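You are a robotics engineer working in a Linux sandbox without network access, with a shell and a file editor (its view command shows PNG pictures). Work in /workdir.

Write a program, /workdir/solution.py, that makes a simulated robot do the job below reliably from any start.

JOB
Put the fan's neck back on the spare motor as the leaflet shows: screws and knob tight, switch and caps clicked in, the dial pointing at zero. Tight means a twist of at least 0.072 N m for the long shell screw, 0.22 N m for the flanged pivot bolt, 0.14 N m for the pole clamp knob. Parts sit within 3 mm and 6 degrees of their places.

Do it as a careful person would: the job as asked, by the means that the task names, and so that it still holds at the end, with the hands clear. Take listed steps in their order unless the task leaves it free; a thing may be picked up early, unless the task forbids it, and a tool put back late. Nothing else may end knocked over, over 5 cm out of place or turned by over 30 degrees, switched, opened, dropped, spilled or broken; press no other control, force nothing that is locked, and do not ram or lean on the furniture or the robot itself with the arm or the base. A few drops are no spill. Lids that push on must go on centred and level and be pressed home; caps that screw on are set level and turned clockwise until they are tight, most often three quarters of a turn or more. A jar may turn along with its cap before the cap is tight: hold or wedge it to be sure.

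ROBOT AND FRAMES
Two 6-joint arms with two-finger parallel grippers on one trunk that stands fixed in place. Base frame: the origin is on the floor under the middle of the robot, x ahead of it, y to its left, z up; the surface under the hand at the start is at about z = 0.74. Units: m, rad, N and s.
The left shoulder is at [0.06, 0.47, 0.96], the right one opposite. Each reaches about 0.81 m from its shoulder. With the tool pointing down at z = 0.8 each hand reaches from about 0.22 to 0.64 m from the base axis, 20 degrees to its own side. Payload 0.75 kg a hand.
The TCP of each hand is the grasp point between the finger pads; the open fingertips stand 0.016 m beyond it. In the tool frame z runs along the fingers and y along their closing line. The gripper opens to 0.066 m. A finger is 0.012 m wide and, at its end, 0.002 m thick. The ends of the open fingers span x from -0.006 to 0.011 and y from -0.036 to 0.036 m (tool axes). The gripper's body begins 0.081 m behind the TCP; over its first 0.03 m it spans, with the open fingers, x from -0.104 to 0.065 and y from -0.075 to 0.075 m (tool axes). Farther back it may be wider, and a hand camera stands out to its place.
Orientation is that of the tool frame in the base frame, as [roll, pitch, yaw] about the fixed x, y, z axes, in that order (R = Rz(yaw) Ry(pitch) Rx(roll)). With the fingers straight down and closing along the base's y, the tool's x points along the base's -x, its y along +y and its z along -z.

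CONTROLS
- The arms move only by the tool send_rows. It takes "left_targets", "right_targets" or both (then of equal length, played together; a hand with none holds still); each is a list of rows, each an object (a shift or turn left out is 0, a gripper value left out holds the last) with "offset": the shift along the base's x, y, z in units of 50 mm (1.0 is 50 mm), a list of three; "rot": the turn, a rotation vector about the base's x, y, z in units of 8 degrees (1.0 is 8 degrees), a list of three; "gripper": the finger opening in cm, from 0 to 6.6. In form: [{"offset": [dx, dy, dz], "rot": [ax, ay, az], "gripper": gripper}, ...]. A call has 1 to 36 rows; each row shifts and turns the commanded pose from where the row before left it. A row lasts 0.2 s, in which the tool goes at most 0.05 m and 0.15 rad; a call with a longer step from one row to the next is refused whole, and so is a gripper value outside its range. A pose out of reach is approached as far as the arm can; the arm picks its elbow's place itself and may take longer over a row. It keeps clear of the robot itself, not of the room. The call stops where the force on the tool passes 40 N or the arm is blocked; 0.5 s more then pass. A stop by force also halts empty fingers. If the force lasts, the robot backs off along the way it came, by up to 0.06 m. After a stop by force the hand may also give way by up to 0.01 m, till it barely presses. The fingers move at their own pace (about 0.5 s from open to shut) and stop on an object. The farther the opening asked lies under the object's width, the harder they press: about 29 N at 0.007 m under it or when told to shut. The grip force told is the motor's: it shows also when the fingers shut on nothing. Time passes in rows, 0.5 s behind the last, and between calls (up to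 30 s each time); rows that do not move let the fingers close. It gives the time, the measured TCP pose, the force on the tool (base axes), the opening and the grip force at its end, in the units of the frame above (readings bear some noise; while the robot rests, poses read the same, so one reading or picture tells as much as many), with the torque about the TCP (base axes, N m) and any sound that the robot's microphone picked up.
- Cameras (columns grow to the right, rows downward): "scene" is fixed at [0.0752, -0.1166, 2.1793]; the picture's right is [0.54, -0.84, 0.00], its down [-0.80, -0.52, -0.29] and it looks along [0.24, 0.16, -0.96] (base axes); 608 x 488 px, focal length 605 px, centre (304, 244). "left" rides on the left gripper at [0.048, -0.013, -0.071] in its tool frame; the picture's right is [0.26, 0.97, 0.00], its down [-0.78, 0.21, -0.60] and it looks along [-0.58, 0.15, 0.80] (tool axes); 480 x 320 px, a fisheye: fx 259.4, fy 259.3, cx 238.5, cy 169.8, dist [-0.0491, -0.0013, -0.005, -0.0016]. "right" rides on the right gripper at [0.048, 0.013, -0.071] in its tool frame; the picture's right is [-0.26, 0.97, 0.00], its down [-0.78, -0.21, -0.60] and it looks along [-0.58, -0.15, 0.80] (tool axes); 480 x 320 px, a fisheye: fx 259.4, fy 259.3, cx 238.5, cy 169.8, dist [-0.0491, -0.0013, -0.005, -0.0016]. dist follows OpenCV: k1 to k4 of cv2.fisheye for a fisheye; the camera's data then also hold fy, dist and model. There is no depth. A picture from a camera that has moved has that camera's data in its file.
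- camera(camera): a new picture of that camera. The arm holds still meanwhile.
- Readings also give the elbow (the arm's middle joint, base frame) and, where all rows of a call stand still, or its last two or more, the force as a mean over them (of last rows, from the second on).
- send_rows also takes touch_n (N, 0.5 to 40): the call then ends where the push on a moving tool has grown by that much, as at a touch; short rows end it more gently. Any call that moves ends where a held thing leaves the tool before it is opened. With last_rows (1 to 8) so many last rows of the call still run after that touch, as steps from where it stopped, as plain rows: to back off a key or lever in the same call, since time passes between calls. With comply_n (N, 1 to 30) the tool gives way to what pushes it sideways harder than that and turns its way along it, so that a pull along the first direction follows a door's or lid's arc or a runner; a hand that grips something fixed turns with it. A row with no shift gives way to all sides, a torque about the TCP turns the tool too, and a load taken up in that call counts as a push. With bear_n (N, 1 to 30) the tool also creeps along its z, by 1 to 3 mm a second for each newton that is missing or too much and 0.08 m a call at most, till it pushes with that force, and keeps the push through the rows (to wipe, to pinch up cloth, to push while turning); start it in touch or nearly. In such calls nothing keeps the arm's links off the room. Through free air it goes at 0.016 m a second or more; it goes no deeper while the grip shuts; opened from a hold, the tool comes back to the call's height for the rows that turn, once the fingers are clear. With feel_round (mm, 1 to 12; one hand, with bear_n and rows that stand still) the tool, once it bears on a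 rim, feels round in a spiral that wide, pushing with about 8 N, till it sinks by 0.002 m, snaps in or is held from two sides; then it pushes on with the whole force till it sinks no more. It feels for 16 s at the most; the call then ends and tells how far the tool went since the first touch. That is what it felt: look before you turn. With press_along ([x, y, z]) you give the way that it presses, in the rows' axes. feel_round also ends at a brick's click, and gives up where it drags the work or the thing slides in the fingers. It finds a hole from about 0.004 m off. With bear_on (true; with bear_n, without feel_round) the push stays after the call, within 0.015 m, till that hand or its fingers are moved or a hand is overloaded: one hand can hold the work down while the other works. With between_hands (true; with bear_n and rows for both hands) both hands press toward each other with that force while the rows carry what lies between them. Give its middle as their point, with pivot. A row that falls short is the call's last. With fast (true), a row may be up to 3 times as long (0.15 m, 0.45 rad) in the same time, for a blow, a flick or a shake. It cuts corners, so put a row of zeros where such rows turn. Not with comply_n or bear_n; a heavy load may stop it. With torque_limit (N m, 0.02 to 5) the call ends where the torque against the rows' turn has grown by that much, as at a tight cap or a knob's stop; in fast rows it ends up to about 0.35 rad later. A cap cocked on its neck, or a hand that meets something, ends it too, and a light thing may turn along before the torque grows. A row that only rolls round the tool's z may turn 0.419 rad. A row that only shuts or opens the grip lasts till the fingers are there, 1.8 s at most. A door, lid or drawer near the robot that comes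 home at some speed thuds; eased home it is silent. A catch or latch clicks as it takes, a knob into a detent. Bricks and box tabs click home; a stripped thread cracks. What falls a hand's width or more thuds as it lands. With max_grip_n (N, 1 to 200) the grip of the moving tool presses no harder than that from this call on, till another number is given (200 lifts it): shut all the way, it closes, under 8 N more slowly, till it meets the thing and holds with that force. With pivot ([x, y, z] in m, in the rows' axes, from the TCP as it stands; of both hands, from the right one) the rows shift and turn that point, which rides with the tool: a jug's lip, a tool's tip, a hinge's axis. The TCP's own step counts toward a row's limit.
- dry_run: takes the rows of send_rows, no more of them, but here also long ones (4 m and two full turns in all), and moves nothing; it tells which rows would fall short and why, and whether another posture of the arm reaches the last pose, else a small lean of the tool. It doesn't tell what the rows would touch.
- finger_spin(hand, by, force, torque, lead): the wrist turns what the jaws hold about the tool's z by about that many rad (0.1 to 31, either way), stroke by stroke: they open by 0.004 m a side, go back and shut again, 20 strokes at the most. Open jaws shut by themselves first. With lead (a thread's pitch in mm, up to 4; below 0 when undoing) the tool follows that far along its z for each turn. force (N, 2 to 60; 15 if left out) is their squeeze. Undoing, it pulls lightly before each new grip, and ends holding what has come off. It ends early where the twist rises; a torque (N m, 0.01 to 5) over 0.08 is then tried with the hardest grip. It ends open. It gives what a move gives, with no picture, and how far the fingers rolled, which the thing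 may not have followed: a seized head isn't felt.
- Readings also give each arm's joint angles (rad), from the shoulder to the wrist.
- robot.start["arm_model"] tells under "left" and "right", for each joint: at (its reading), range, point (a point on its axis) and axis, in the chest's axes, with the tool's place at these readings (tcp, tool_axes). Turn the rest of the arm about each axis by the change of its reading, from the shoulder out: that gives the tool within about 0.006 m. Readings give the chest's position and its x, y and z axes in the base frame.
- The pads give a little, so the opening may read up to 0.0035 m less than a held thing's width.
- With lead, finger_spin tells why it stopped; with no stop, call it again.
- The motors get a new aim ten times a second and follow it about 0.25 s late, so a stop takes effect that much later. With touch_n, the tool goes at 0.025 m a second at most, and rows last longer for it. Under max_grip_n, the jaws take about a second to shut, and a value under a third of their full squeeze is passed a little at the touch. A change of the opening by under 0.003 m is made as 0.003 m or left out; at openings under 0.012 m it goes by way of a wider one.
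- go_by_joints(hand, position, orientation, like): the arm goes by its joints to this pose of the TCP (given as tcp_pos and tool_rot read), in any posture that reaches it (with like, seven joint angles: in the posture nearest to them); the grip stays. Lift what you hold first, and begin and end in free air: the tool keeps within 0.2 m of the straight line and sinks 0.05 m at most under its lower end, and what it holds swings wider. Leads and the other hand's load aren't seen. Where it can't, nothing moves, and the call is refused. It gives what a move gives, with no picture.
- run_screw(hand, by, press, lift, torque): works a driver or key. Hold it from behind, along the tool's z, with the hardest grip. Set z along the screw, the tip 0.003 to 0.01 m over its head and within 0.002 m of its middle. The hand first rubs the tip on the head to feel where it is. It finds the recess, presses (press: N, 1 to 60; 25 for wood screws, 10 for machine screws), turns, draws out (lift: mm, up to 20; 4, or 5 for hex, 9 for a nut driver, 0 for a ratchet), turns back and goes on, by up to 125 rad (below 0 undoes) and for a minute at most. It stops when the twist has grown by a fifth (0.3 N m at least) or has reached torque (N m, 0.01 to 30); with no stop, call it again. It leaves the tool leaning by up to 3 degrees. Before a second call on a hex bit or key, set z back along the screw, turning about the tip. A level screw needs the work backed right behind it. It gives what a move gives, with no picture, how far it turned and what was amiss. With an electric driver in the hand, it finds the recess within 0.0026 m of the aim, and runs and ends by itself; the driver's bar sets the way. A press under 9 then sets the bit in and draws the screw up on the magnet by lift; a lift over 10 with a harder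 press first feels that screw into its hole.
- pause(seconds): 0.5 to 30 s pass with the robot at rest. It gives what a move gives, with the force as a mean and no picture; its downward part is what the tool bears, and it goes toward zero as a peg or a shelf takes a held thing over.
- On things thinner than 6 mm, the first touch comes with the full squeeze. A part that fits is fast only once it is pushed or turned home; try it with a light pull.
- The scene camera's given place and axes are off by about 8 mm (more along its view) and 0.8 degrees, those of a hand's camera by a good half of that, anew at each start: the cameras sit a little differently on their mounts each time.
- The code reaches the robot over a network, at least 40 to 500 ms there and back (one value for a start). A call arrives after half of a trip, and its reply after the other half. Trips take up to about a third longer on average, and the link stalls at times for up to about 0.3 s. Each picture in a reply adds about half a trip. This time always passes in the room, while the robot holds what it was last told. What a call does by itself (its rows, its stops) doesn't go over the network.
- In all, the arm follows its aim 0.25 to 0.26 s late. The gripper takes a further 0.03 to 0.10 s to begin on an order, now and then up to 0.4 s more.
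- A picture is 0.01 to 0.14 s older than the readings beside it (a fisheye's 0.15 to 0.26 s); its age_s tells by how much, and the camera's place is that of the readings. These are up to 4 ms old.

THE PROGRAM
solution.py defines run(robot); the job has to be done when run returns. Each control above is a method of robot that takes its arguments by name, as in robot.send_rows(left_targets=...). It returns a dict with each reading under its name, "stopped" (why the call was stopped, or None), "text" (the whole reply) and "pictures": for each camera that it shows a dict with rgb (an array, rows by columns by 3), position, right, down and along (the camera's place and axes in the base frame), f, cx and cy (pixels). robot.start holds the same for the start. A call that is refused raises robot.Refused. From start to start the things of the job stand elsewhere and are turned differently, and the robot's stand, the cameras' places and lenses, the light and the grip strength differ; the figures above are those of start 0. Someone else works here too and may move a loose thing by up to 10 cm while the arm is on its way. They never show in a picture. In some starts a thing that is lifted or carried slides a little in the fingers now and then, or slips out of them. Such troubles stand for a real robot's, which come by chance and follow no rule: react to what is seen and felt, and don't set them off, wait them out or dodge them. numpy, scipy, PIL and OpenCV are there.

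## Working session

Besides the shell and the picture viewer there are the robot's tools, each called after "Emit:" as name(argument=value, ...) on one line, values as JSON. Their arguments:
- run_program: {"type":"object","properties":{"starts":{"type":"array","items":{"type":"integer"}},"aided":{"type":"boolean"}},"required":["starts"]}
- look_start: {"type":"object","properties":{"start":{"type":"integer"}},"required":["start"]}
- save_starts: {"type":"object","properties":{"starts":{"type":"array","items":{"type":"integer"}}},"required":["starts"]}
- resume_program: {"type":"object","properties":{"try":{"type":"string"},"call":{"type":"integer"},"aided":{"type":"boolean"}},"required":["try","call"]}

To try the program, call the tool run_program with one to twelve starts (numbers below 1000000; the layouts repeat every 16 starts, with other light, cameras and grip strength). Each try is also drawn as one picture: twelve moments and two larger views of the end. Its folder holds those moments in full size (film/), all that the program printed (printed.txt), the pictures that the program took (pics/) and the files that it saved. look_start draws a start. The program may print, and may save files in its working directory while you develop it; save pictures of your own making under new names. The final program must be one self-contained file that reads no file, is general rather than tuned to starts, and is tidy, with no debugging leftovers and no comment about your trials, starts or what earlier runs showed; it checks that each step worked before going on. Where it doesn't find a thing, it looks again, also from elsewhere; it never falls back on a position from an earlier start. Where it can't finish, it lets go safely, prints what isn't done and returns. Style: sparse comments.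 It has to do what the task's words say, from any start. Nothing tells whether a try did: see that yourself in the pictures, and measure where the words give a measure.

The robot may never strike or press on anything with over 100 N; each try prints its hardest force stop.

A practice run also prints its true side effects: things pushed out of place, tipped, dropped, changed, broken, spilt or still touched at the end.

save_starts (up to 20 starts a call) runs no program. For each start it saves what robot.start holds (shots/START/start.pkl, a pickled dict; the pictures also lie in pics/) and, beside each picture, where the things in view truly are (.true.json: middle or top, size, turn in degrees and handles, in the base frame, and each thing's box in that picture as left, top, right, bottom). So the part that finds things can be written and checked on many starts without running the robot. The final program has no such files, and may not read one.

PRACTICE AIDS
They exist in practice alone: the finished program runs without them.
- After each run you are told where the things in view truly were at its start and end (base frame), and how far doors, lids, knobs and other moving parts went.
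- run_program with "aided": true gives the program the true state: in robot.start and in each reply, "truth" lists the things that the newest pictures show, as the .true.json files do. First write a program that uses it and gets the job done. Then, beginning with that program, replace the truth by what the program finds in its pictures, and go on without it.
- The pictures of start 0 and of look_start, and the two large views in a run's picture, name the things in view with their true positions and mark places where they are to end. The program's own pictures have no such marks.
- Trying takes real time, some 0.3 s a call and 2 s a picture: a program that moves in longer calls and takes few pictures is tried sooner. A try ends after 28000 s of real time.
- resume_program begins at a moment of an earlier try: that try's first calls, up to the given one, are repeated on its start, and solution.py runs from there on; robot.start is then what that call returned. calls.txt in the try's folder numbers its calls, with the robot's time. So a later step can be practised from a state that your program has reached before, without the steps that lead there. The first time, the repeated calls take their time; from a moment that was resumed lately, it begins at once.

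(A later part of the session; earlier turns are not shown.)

Emit:
run_program(starts=[1,4], aided=true)

```text
start 1: the program ran to its end; ended at 97 s after 51 calls; force stops 0; side effects: none; picture: runs/007_start1/film.png
truly, at the start (base frame, m): toothed tilt ring middle [0.448, -0.105, 0.744], turned -165.0 degrees; lower neck shell middle [0.401, 0.296, 0.757], turned -85.0 degrees; black capacitor middle [0.558, 0.041, 0.755], turned 132.0 degrees; orange terminal block middle [0.471, 0.212, 0.752], turned 23.0 degrees; black pole sleeve middle [0.307, 0.102, 0.756], turned -17.0 degrees; upper neck shell middle [0.347, 0.461, 0.758], turned 145.0 degrees; red fibre washer middle [0.292, -0.098, 0.742], turned -89.0 degrees; rotary speed switch middle [0.479, -0.04, 0.771], turned -48.0 degrees; long shell screw middle [0.555, -0.042, 0.766], turned -90.0 degrees; long shell screw middle [0.555, -0.07, 0.766], turned -90.0 degrees; flanged pivot bolt middle [0.35, -0.188, 0.747], turned -29.0 degrees; grey pivot cap middle [0.451, -0.181, 0.747], turned 91.0 degrees; pointer dial middle [0.366, -0.121, 0.751], turned -176.0 degrees; rubber cord bush middle [0.457, 0.024, 0.749], turned -122.0 degrees; pole clamp knob middle [0.592, -0.212, 0.753], turned -6.0 degrees; yellow cross screwdriver middle [0.519, -0.225, 0.848], turned 83.0 degrees
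truly, at the end (base frame, m): toothed tilt ring middle [0.266, -0.001, 0.744], turned -135.0 degrees; lower neck shell middle [0.401, 0.296, 0.757], turned -85.0 degrees; black capacitor middle [0.558, 0.041, 0.755], turned 132.0 degrees; black pole sleeve middle [0.307, 0.102, 0.756], turned -17.0 degrees; upper neck shell middle [0.347, 0.461, 0.758], turned 145.0 degrees; red fibre washer middle [0.292, -0.098, 0.742], turned -89.0 degrees; rotary speed switch middle [0.479, -0.04, 0.771], turned -48.0 degrees; flanged pivot bolt middle [0.35, -0.188, 0.747], turned -29.0 degrees; grey pivot cap middle [0.451, -0.181, 0.747], turned 91.0 degrees; pointer dial middle [0.366, -0.121, 0.751], turned -176.0 degrees; rubber cord bush middle [0.457, 0.024, 0.749], turned -122.0 degrees; pole clamp knob middle [0.592, -0.212, 0.753], turned -6.0 degrees; new propeller middle [0.368, -0.616, 0.757], turned -40.0 degrees; yellow cross screwdriver middle [0.519, -0.225, 0.848], turned 83.0 degrees; black guard pin middle [0.391, -0.81, 0.876], turned -90.0 degrees
in t['name']][0]['centre']; return pose([0.51+round((c[0]-0.519)*20)/20,0.13+round((c[1]+0.225)*20)/20,TABLE])
      ~~~~~~~~~~~~~~~~~~~~~~~~~~~~~~~~~~~~~~~~~~~^^^
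IndexError: list index out of range

start 4: the program ran to its end; ended at 61 s after 23 calls; force stops 0; side effects: none; picture: runs/007_start4/film.png
truly, at the start (base frame, m): toothed tilt ring middle [0.348, -0.101, 0.744], turned -146.0 degrees; lower neck shell middle [0.429, 0.473, 0.757], turned 18.0 degrees; black capacitor middle [0.301, 0.246, 0.755], turned -19.0 degrees; orange terminal block middle [0.466, -0.066, 0.752], turned -158.0 degrees; black pole sleeve middle [0.284, 0.352, 0.756], turned -16.0 degrees; upper neck shell middle [0.46, 0.652, 0.758], turned 91.0 degrees; red fibre washer middle [0.329, -0.028, 0.742], turned -75.0 degrees; rotary speed switch middle [0.482, 0.164, 0.754], turned -4.0 degrees; long shell screw middle [0.555, 0.158, 0.766], turned -90.0 degrees; long shell screw middle [0.555, 0.13, 0.766], turned -90.0 degrees; flanged pivot bolt middle [0.313, 0.07, 0.747], turned -145.0 degrees; grey pivot cap middle [0.411, 0.038, 0.747], turned 62.0 degrees; pointer dial middle [0.399, 0.107, 0.751], turned -79.0 degrees; rubber cord bush middle [0.532, 0.242, 0.749], turned -175.0 degrees; pole clamp knob middle [0.507, 0.113, 0.753], turned -10.0 degrees; yellow cross screwdriver middle [0.519, -0.025, 0.848], turned 83.0 degrees
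truly, at the end (base frame, m): toothed tilt ring middle [0.348, -0.101, 0.744], turned -146.0 degrees; lower neck shell middle [0.429, 0.473, 0.757], turned 18.0 degrees; black capacitor middle [0.301, 0.246, 0.755], turned -19.0 degrees; orange terminal block middle [0.466, -0.066, 0.752], turned -158.0 degrees; black pole sleeve middle [0.284, 0.352, 0.756], turned -16.0 degrees; upper neck shell middle [0.46, 0.652, 0.758], turned 91.0 degrees; red fibre washer middle [0.329, -0.028, 0.742], turned -75.0 degrees; rotary speed switch middle [0.482, 0.164, 0.754], turned -4.0 degrees; long shell screw middle [0.555, 0.158, 0.766], turned -90.0 degrees; long shell screw middle [0.555, 0.13, 0.766], turned -90.0 degrees; flanged pivot bolt middle [0.313, 0.07, 0.747], turned -145.0 degrees; grey pivot cap middle [0.411, 0.038, 0.747], turned 62.0 degrees; pointer dial middle [0.399, 0.107, 0.751], turned -79.0 degrees; rubber cord bush middle [0.532, 0.242, 0.749], turned -175.0 degrees; pole clamp knob middle [0.507, 0.113, 0.753], turned -10.0 degrees; new propeller middle [0.368, -0.416, 0.757], turned -40.0 degrees
in t['name']][0]['centre']; return pose([0.51+round((c[0]-0.519)*20)/20,0.13+round((c[1]+0.225)*20)/20,TABLE])
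      ~~~~~~~~~~~~~~~~~~~~~~~~~~~~~~~~~~~~~~~~~~~^^^
IndexError: list index out of range
```

```bash
cd /workdir && ls -la . src dev runs && wc -l src/* dev/*.py
```

```text
.:
total 108
drwxr-xr-x  9 agent agent  4096 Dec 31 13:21 .
drwxr-xr-x 22 root  root   4096 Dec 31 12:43 ..
drwxr-xr-x  2 agent agent  4096 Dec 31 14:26 dev
drwxr-xr-x  2 agent agent  4096 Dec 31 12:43 pics
drwxr-xr-x 13 agent agent  4096 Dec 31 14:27 runs
drwxr-xr-x 18 agent agent  4096 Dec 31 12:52 shots
-rw-r--r--  1 agent agent 66580 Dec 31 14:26 solution.py
drwxr-xr-x  2 agent agent  4096 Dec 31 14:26 src
drwxr-xr-x  3 agent agent  4096 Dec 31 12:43 start0
drwxr-xr-x  2 agent agent  4096 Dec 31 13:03 v

dev:
total 15624
drwxr-xr-x 2 agent agent     4096 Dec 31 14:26 .
drwxr-xr-x 9 agent agent     4096 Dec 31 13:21 ..
-rw-r--r-- 1 agent agent      668 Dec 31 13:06 a2.py
-rw-r--r-- 1 agent agent      910 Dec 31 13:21 a3.py
-rw-r--r-- 1 agent agent      428 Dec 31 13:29 a4.py
-rw-r--r-- 1 agent agent      311 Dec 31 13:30 a5.py
-rw-r--r-- 1 agent agent      426 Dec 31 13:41 a6.py
-rw-r--r-- 1 agent agent     1003 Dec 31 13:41 a7.py
-rw-r--r-- 1 agent agent     1060 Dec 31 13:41 a8.py
-rw-r--r-- 1 agent agent     1120 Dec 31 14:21 aid.py
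-rw-r--r-- 1 agent agent   295636 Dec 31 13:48 am.pkl
-rw-r--r-- 1 agent agent     2130 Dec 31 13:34 am.py
-rw-r--r-- 1 agent agent      558 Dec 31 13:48 am2.py
-rw-r--r-- 1 agent agent     1183 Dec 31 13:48 am3.py
-rw-r--r-- 1 agent agent     7647 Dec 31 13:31 ba.py
-rw-r--r-- 1 agent agent     1895 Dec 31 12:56 base0.py
-rw-r--r-- 1 agent agent     3509 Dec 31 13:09 col0.py
-rw-r--r-- 1 agent agent      744 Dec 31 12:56 e1.py
-rw-r--r-- 1 agent agent      908 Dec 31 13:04 e2.py
-rw-r--r-- 1 agent agent     1305 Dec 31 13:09 e3.py
-rw-r--r-- 1 agent agent     1733 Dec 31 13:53 e4.py
-rw-r--r-- 1 agent agent 15454300 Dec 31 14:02 fing.pkl
-rw-r--r-- 1 agent agent     1279 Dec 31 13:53 fr.py
-rw-r--r-- 1 agent agent     4337 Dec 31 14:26 hooks.py
-rw-r--r-- 1 agent agent     1173 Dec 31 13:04 kin0.py
-rw-r--r-- 1 agent agent     1595 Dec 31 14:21 lib.py
-rw-r--r-- 1 agent agent      618 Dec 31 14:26 m_aided.py
-rw-r--r-- 1 agent agent      408 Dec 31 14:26 mk.py
-rw-r--r-- 1 agent agent      416 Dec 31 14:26 ov.py
-rw-r--r-- 1 agent agent     1308 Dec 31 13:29 sfm.py
-rw-r--r-- 1 agent agent    33665 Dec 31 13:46 state_5_0.pkl
-rw-r--r-- 1 agent agent    24089 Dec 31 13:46 state_5_11.pkl
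-rw-r--r-- 1 agent agent    30137 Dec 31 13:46 state_5_7.pkl
-rw-r--r-- 1 agent agent     1156 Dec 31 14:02 t1.py
-rw-r--r-- 1 agent agent     2162 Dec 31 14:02 t2.py
-rw-r--r-- 1 agent agent      804 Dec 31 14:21 t3.py
-rw-r--r-- 1 agent agent     1741 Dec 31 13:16 tl.py
-rw-r--r-- 1 agent agent     7610 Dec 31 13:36 vis0.py

runs:
total 52
drwxr-xr-x 13 agent agent 4096 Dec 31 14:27 .
drwxr-xr-x  9 agent agent 4096 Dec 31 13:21 ..
drwxr-xr-x  3 agent agent 4096 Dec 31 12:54 002_start1
drwxr-xr-x  4 agent agent 4096 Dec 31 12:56 003_start0
drwxr-xr-x  4 agent agent 4096 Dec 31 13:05 004_start0
drwxr-xr-x  4 agent agent 4096 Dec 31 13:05 004_start16
drwxr-xr-x  4 agent agent 4096 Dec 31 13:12 005_start0
drwxr-xr-x  4 agent agent 4096 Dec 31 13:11 005_start11
drwxr-xr-x  4 agent agent 4096 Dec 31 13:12 005_start7
drwxr-xr-x  4 agent agent 4096 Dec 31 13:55 006_start0
drwxr-xr-x  4 agent agent 4096 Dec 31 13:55 006_start16
drwxr-xr-x  5 agent agent 4096 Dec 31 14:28 007_start1
drwxr-xr-x  5 agent agent 4096 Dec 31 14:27 007_start4

src:
total 88
drwxr-xr-x 2 agent agent  4096 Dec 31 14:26 .
drwxr-xr-x 9 agent agent  4096 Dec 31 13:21 ..
-rw-r--r-- 1 agent agent  9091 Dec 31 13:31 a_geom.py
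-rw-r--r-- 1 agent agent  6790 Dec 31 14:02 b_shapes.py
-rw-r--r-- 1 agent agent  9068 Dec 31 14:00 c_vision.py
-rw-r--r-- 1 agent agent 12778 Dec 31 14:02 d_arm.py
-rw-r--r-- 1 agent agent  4655 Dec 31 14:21 e_parts.py
-rw-r--r-- 1 agent agent  9034 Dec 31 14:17 f_room.py
-rw-r--r-- 1 agent agent  6711 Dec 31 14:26 g_hands.py
-rw-r--r-- 1 agent agent  2410 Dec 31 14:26 j_job.py
   266 src/a_geom.py
   156 src/b_shapes.py
   166 src/c_vision.py
   256 src/d_arm.py
    84 src/e_parts.py
   152 src/f_room.py
   141 src/g_hands.py
    50 src/j_job.py
    11 dev/a2.py
     7 dev/a3.py
     9 dev/a4.py
     7 dev/a5.py
     9 dev/a6.py
    18 dev/a7.py
    21 dev/a8.py
    15 dev/aid.py
    39 dev/am.py
    13 dev/am2.py
    12 dev/am3.py
   124 dev/ba.py
    37 dev/base0.py
    70 dev/col0.py
    17 dev/e1.py
    18 dev/e2.py
    20 dev/e3.py
    36 dev/e4.py
    19 dev/fr.py
    67 dev/hooks.py
    22 dev/kin0.py
    26 dev/lib.py
    11 dev/m_aided.py
     5 dev/mk.py
     7 dev/ov.py
    26 dev/sfm.py
    18 dev/t1.py
    30 dev/t2.py
    15 dev/t3.py
    31 dev/tl.py
   118 dev/vis0.py
  2149 total
```

```bash
cd /workdir && cat src/a_geom.py src/b_shapes.py
```

```text
import itertools

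import cv2
import numpy as np
from scipy.spatial import ConvexHull

MM = 0.001
DEG = np.pi / 180
TABLE = 0.74
EX, EY, EZ = np.eye(3)


# ---------------------------------------------------------------- poses

def norm(v):
    return float(np.linalg.norm(v))


def unit(v):
    v = np.asarray(v, float)
    return v / (np.linalg.norm(v, axis=-1, keepdims=True) + 1e-12)


def rot(w):
    return cv2.Rodrigues(np.asarray(w, float))[0]


def rotvec(R):
    w = np.array([R[2, 1] - R[1, 2], R[0, 2] - R[2, 0], R[1, 0] - R[0, 1]]) / 2
    s, c = norm(w), (np.trace(R) - 1) / 2
    if s < 1e-4:
        return w if c > 0 else cv2.Rodrigues(np.ascontiguousarray(R))[0].ravel()
    return w * np.arctan2(s, c) / s


def pose(p=(0, 0, 0), R=None):
    T = np.eye(4)
    T[:3, 3] = p
    if R is not None:
        T[:3, :3] = R
    return T


def shift(x=0.0, y=0.0, z=0.0):
    """A translation given in millimetres."""
    return pose(np.array([x, y, z]) * MM)


def turn(axis, degrees):
    return pose(R=rot(np.asarray(axis) * degrees * DEG))


def inv(T):
    return pose(-T[:3, :3].T @ T[:3, 3], T[:3, :3].T)


def apply(T, points):
    return np.asarray(points) @ T[:3, :3].T + T[:3, 3]


def exp(x):
    return pose(x[:3], rot(x[3:6]))


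def log(T):
    return np.r_[T[:3, 3], rotvec(T[:3, :3])]


def about(point, w):
    R = rot(w)
    return pose(point - R @ point, R)


def skew(v):
    return np.array([[0, -v[2], v[1]], [v[2], 0, -v[0]], [-v[1], v[0], 0]])


def adjoint(T):
    R = T[:3, :3]
    A = np.zeros((6, 6))
    A[:3, :3] = A[3:, 3:] = R
    A[:3, 3:] = skew(T[:3, 3]) @ R
    return A


def spread(mm, degrees):
    """Covariance of a pose from standard deviations along and about its axes."""
    return np.diag(np.r_[np.ones(3) * mm * MM, np.ones(3) * degrees * DEG] ** 2)


def heading(v):
    return np.arctan2(v[1], v[0]) / DEG


def angle(a, b):
    return np.arccos(np.clip(unit(a) @ unit(b), -1, 1)) / DEG


def wrap(degrees, period=360):
    return (degrees + period / 2) % period - period / 2


# ---------------------------------------------------------------- solids (sizes in millimetres)

GRAZE = 0.15 * MM


def line(a, b, step=1.0):
    """Samples of an edge: rows of point and tangent."""
    a, b = np.array(a, float), np.array(b, float)
    n = max(1, round(norm(b - a) / step))
    s = (np.arange(n)[:, None] + 0.5) / n
    return np.hstack([(a + s * (b - a)) * MM, np.tile(unit(b - a), (n, 1))])


def outline(corners, step=1.0):
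    return np.vstack([line(a, b, step) for a, b in zip(corners, np.roll(corners, -1, 0))])


def circle(r, z, x=0.0, y=0.0):
    n = max(16, round(2 * np.pi * r))
    a = (np.arange(n) + 0.5) * 2 * np.pi / n
    c, s, o = np.cos(a), np.sin(a), np.zeros(n)
    return np.stack([(x + r * c) * MM, (y + r * s) * MM, o + z * MM, -s, c, o], 1)


def moved(T, edges):
    return np.hstack([apply(T, edges[:, :3]), edges[:, 3:] @ T[:3, :3].T])


def span(planes, origin, rays):
    """Where rays from one origin enter and leave a convex set of planes."""
    rate = rays @ planes[:, :3].T
    rate[np.abs(rate) < 1e-9] = 1e-9
    t = -(planes[:, :3] @ origin + planes[:, 3]) / rate
    return np.maximum(np.where(rate < 0, t, 0).max(1), 0), np.where(rate > 0, t, 9).min(1)


class Hull:
    def __init__(self, corners, drawn=True):
        self.corners = np.array(corners, float) * MM
        hull = ConvexHull(self.corners)
        self.planes = np.unique(hull.equations.round(7), axis=0)
        edges = [np.zeros((0, 6))]
        for i, j in itertools.product(range(len(hull.simplices)), range(3)):
            k = hull.neighbors[i, j]
            if drawn and k > i and hull.equations[i, :3] @ hull.equations[k, :3] < 0.95:
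                edges.append(line(*self.corners[np.delete(hull.simplices[i], j)] / MM))
        self.creases = np.vstack(edges)

    def edges(self, eye):
        return self.creases

    def hit(self, origin, rays):
        near, far = span(self.planes + [0, 0, 0, GRAZE], origin, rays)
        return np.where(near < far, near, np.inf)

    def distance(self, points):
        return (points @ self.planes[:, :3].T + self.planes[:, 3]).max(-1)


def box(x, y, z, drawn=True):
    """Each side is a (from, to) pair, or a width about zero."""
    sides = [s if isinstance(s, tuple) else (-s / 2, s / 2) for s in (x, y, z)]
    return Hull(list(itertools.product(*sides)), drawn)


class Lathe:
    """A closed (radius, height) profile turned about z; half keeps only the side with that sign of x."""

    CELL = 0.1

    def __init__(self, profile, place=None, half=0, drawn=True):
        P = np.array(profile, float)
        self.place = np.eye(4) if place is None else place
        self.back, self.half, self.drawn = inv(self.place), half, drawn
        r, low, high = P[:, 0].max(), P[:, 1].min(), P[:, 1].max()
        self.bound = box((-r * (half <= 0), r * (half >= 0)), 2 * r, (low, high), False)
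        self.corners = apply(self.place, self.bound.corners)
        self.low = low - 1
        solid = np.zeros((int((high - low + 2) / self.CELL), int((r + 1) / self.CELL)), np.uint8)
        cv2.fillPoly(solid, [np.round((P - [0, self.low]) / self.CELL).astype(np.int32)], 1)
        outer, inner = (cv2.distanceTransform(m, cv2.DIST_L2, 5) for m in (1 - solid, solid))
        self.field = (outer - inner + solid) * self.CELL * MM
        creases, bends, walls = [np.zeros((0, 6))], [np.zeros((0, 10))], []
        for a, b, c in zip(np.roll(P, 1, 0), P, np.roll(P, -1, 0)):
            if b[0] > 0 and angle(b - a, c - b) > 32:
                creases.append(circle(*b))
            elif b[0] > 0:
                ring = circle(*b)
                bends.append(np.hstack([ring, np.tile(np.r_[b - a, c - b], (len(ring), 1))]))
            if abs(c[1] - b[1]) > 0.01 and b[0] + c[0] > 0:
                walls.append(line([b[0], 0, b[1]], [c[0], 0, c[1]]))
        if half:
            creases += [outline([(0, s * p[0], p[1]) for p in P]) for s in (1, -1)]
        self.creases, self.bends, self.walls = np.vstack(creases), np.vstack(bends), np.vstack(walls)

    def edges(self, eye):
        if not self.drawn:
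            return np.zeros((0, 6))
        e = apply(self.back, eye)
        r, z, dr, dz = self.walls[:, [0, 2, 3, 5]].T
        cos = (r + dr / dz * (e[2] - z)) / (np.hypot(e[0], e[1]) + 1e-9)
        ok = np.abs(cos) < 0.98
        B = self.bends
        out, up = ((e[:2] - B[:, :2]) * unit(B[:, :2])).sum(1), e[2] - B[:, 2]
        found = [self.creases, B[(B[:, 7] * out - B[:, 6] * up) * (B[:, 9] * out - B[:, 8] * up) < 0, :6]]
        for side in (1, -1):
            a = np.arctan2(e[1], e[0]) + side * np.arccos(cos[ok])
            c, s = np.cos(a), np.sin(a)
            points = np.stack([r[ok] * c, r[ok] * s, z[ok]], 1)
            normals = np.stack([dz[ok] * c, dz[ok] * s, -dr[ok]], 1)
            found.append(np.hstack([points, unit(np.cross(normals, points - e))]))
        found = np.vstack(found)
        return moved(self.place, found[found[:, 0] * self.half >= 0])

    def inner_distance(self, x, y, z):
        rows, cols = self.field.shape
        u, v = np.sqrt(x * x + y * y) / (self.CELL * MM), (z / MM - self.low) / self.CELL
        i, j = np.clip(v, 0, rows - 1), np.minimum(u, cols - 1)
        beyond = np.sqrt((u - j) ** 2 + (v - i) ** 2) * (self.CELL * MM)
        return self.field[(i + 0.5).astype(np.int32), (j + 0.5).astype(np.int32)] + beyond

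    def hit(self, origin, rays):
        origin, rays = apply(self.back, origin), rays @ self.place[:3, :3]
        near, far = span(self.bound.planes + [0, 0, 0, GRAZE], origin, rays)
        depth = np.full(len(rays), np.inf)
        ids = np.flatnonzero(near < far)
        t = near[ids]
        while len(ids):
            d = self.inner_distance(*(origin + rays[ids] * t[:, None]).T)
            inside = d < -GRAZE
            depth[ids[inside]] = t[inside]
            t = t + np.maximum(0.8 * d, 0) + 0.6 * MM
            on = ~inside & (t < far[ids])
            ids, t = ids[on], t[on]
        return depth

    def distance(self, points):
        p = apply(self.back, points)
        d = self.inner_distance(p[..., 0], p[..., 1], p[..., 2])
        return np.maximum(d, -self.half * p[..., 0]) if self.half else d


def tube(outer, z0, z1, inner=0.0, place=None, drawn=True):
    return Lathe([(inner, z0), (outer, z0), (outer, z1), (inner, z1)], place, drawn=drawn)


class Shape:
    """Solids, and marks: further edges drawn on them."""

    def __init__(self, solids, marks=()):
        self.solids, self.marks = solids, list(marks)
        corners = np.vstack([s.corners for s in solids])
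        self.low, self.high = corners.min(0), corners.max(0)
        self.middle = (self.low + self.high) / 2
        self.radius = norm(self.high - self.low) / 2

    def hit(self, origin, rays):
        return np.min([s.hit(origin, rays) for s in self.solids], 0)

    def distance(self, points):
        return np.min([s.distance(points) for s in self.solids], 0)

    def edges(self, eye):
        return np.vstack([s.edges(eye) for s in self.solids] + self.marks)


# ---------------------------------------------------------------- what the things look like

def lying(z):
    """Lays a lathe's axis along x at height z; its own x then points down."""
    return shift(z=z) @ turn(EY, 90)


def bench_shape():
    plate, seat, lug_top, post_top, cheek, gap = ~9.4, ~55.8, ~57.7, ~79.2, ~71.9, ~19.9
    saddle, side, lug, under = (~-167.4, ~-145.7), ~33.0, ~18.8, ~48.5
    step, mount = ~40.1, ~26.4
    solids = [
        box((~-175.3, step), ~91.0, (0, plate)),
        box((step, ~181.0), (~-71.6, ~87.4), (0, plate)),
        box((~-99.5, ~-44.5), ~59.0, (plate, ~45.4)),
        box(saddle, 2 * gap, (plate, seat), False),
        box(saddle, (gap, side), (plate, cheek)),
        box(saddle, (-side, -gap), (plate, cheek)),
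        box((~-13.5, ~13.1), ~30.8, (plate, under)),
        tube(lug, under, lug_top),
        box((~10.0, mount), ~28.0, (under, lug_top), False),
        tube(~7.3, lug_top, post_top, ~3.2),
        box((mount, ~51.5), (~-33.2, ~28.8), (~47.9, ~102.2)),
        Lathe([(0, -82), (40, -82), (58, -60), (64, 0), (68, 72), (0, 72)], shift(108, 0, 66) @ turn(EX, 90), drawn=False),
        tube(22, 60, 90, place=shift(108, 0, 66) @ turn(EX, 90), drawn=False),
        tube(4, 60, 155, place=shift(108, 0, 66) @ turn(EX, 90), drawn=False),
    ]
    head, apart = ~3.7, ~37.9
    marks = [circle(head, plate + 0.3, x, y) for x in (~-129.6, ~20.5) for y in (-apart, apart)]
    marks += [line((x, -gap, seat), (x, gap, seat)) for x in saddle]
    return Shape(solids, marks)


def stands_shape():
    rack_top, block_top, tray, rail, rails, seat_top = ~26.1, ~70.0, ~5.8, ~6.4, (~-172.0, ~-127.3), ~12.2
    solids = [
        box((~28.2, ~62.1), (~-284.6, ~-154.9), (0, rack_top)),
        box((~-13.7, ~35.9), (~-382.9, ~-333.4), (0, block_top)),
        box((~-183.5, ~-116.2), (~-154.7, ~-95.3), (0, tray)),
        box(rails, (~-140.8, ~-135.6), (tray, rail)),
        box(rails, (~-114.0, ~-108.8), (tray, rail)),
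        box((~-139.7, ~-109.6), (~-374.7, ~-344.7), (0, seat_top)),
        box((~-208.4, ~-191.0), (~-319.7, ~-280.2), (0, ~8.8)),
    ]
    row = ~45.2
    marks = [circle(~3.1, rack_top, row, ~-229.7), circle(~3.0, rack_top, row, ~-263.7),
             circle(~4.0, block_top, ~11.1, ~-358.1), circle(~5.5, seat_top, ~-124.6, ~-359.8)]
    return Shape(solids, marks)


def table_shape():
    seams = [line((x, -700, 0), (x, 560, 0), 2) for x in (~-288.7, ~-120.3, ~48.1)]
    return Shape([box((-295, 385), (-700, 560), (-30, 0), False)], seams)


def lower_shape():
    rim, floor, outer, inner, top, eye, lobe = ~30.6, ~5.7, 48.0, ~45.5, ~29.8, ~71.7, ~17.7
    end, pipe, bore, post, under, fence = ~-106.8, ~19.3, ~16.3, ~34.8, ~20.7, ~10.2
    bowl = Lathe([(0, 0), (~34.1, 0), (~43.7, 12), (outer, 24), (outer, rim), (inner, rim), (~41.9, 13), (~38.9, floor), (0, floor)])
    lip, lip_end = ~13.8, end + 2
    trough = Lathe([(lip, end), (pipe, end), (pipe, -46), (bore, -46), (bore, lip_end), (lip, lip_end)], lying(rim), 1)
    thick, thin, hole, shoulder, post_top = ~5.3, ~4.4, ~2.4, rim, ~34.0
    posts = [Lathe([(hole, floor), (thick, floor), (thick, shoulder), (thin, shoulder), (thin, post_top), (hole, post_top)],
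                   shift(y=y)) for y in (-post, post)]
    web = ~12.8
    solids = [bowl, trough, tube(lobe, under, top, ~8.4, shift(eye)), box((46, eye - 12), 2 * web, (under, top), False)]
    marks = [line((47, y, top), (eye - 13, y, top)) for y in (-web, web)]
    wall = ~1.2
    for x0, x1, y in ((~-34.2, ~-17.0, ~16.8), (~-14.5, ~15.1, ~14.3), (~17.0, ~34.8, ~16.7)):
        for w in (0, wall):
            marks.append(outline([(x0 - w, -y - w, fence), (x1 + w, -y - w, fence), (x1 + w, y + w, fence), (x0 - w, y + w, fence)]))
    return Shape(solids + posts, marks)


def upper_shape():
    top, hole, end, pipe, post = ~30.3, ~3.9, ~-106.1, ~19.4, ~34.8
    dome = Lathe([(45, 0), (48, 0), (~47.9, 8), (~45.5, 15), (~42.2, 21), (~38.2, 26), (34, ~28.5), (27, top), (hole, top),
                  (hole, 28), (27, 28), (40, 19)])
    trough = Lathe([(13, end), (pipe, end), (pipe, -42), (16, -42), (16, end + 2), (13, end + 2)], lying(0), -1)
    boss, bore, boss_top = ~7.1, ~3.2, ~29.5
    solids = [tube(boss, 22, boss_top, bore, shift(y=y)) for y in (-post, post)]
    solids += [tube(8.3, 22, ~36.4, ~5.7, shift(~31.0)), tube(~7.2, 17, ~31.0, ~3.5, shift(~-79.5))]
    return Shape([dome, trough] + solids)


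def switch_shape():
    side, height = ~27.5, ~27.7
    return Shape([box(side, side, (0, height)), tube(1.9, height, 61.5)])


def dial_shape():
    deck = ~12.6
    return Shape([tube(~17.0, 0, deck), box(~32.7, 6.4, (deck, ~22.9))])


def bush_shape():
    neck, hole = ~6.3, ~3.2
    return Shape([tube(~4.9, 0, neck, hole), tube(~8.0, neck, ~17.8, hole)])


def bolt_shape():
    return Shape([tube(2.3, 0, 23.8), tube(10.4, 23.8, 25.3), tube(4.7, 25.3, 29.3)])


def knob_shape():
    neck, under, top, mean, wave = ~10.8, ~15.7, ~25.7, ~14.9, ~0.7
    a = np.arange(96) * np.pi / 48
    r = mean + wave * np.cos(8 * a)
    marks = [outline(np.stack([r * np.cos(a), r * np.sin(a), 0 * a + z], 1)) for z in (under, top)]
    return Shape([tube(2.4, 0, neck), tube(~5.4, neck, under), tube(13.6, under, top, drawn=False)], marks)


def screw_shape():
    return Shape([tube(1.9, 0, 40.3), tube(4.1, 40.3, 43.8)])


def ring_shape():
    return Shape([tube(~18.8, 0, ~8.1, ~8.9)])


def washer_shape():
    return Shape([tube(~13.8, 0, ~4.1, ~8.5)])


def cap_shape():
    r = ~17.3
    return Shape([Lathe([(0, 0), (r, 0), (r, ~11.8), (~15.5, 14.0), (0, 14.0)])])


def capacitor_shape():
    return Shape([box(~31.7, ~13.6, (0, ~29.7))])


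def terminal_shape():
    return Shape([box(~31.3, ~13.4, (0, ~23.7))])


def sleeve_shape():
    half = ~26.5
    return Shape([tube(~15.9, -half, half, 13.0)])


def finger_shape(side, grow=0.0):
    """One finger in the tool's frame, with the jaws shut."""
    near, far, near_z, far_z, thick = 8.6, -3.4, 15.4, 15.3, 1.8
    tip_y, root_near, root_far, root_in, root_out, root_side = -0.2, 19.7, -9.0, 5.2, 26.0, 20.0
    blade = [(near, tip_y, near_z), (far, tip_y, far_z), (near, tip_y + thick, near_z), (far, tip_y + thick, far_z),
             (root_near, root_in, -41), (root_far, root_in, -41), (root_side, root_out, -41), (root_far, root_out, -41)]
    knuckle = [(x, y, z) for y in (4.5, 24.5) for x, z in ((-7, -41), (21, -40.5), (27, -45), (30, -53), (27, -66), (-11, -66))]
    solids = []
    for corners in (np.array(blade), np.array(knuckle)):
        corners = np.vstack([corners + np.array(c) * grow for c in itertools.product((-1, 1), repeat=3)]) if grow else corners
        solids.append(Hull(corners * [1, side, 1], drawn=not solids and not grow))
    return Shape(solids)
```

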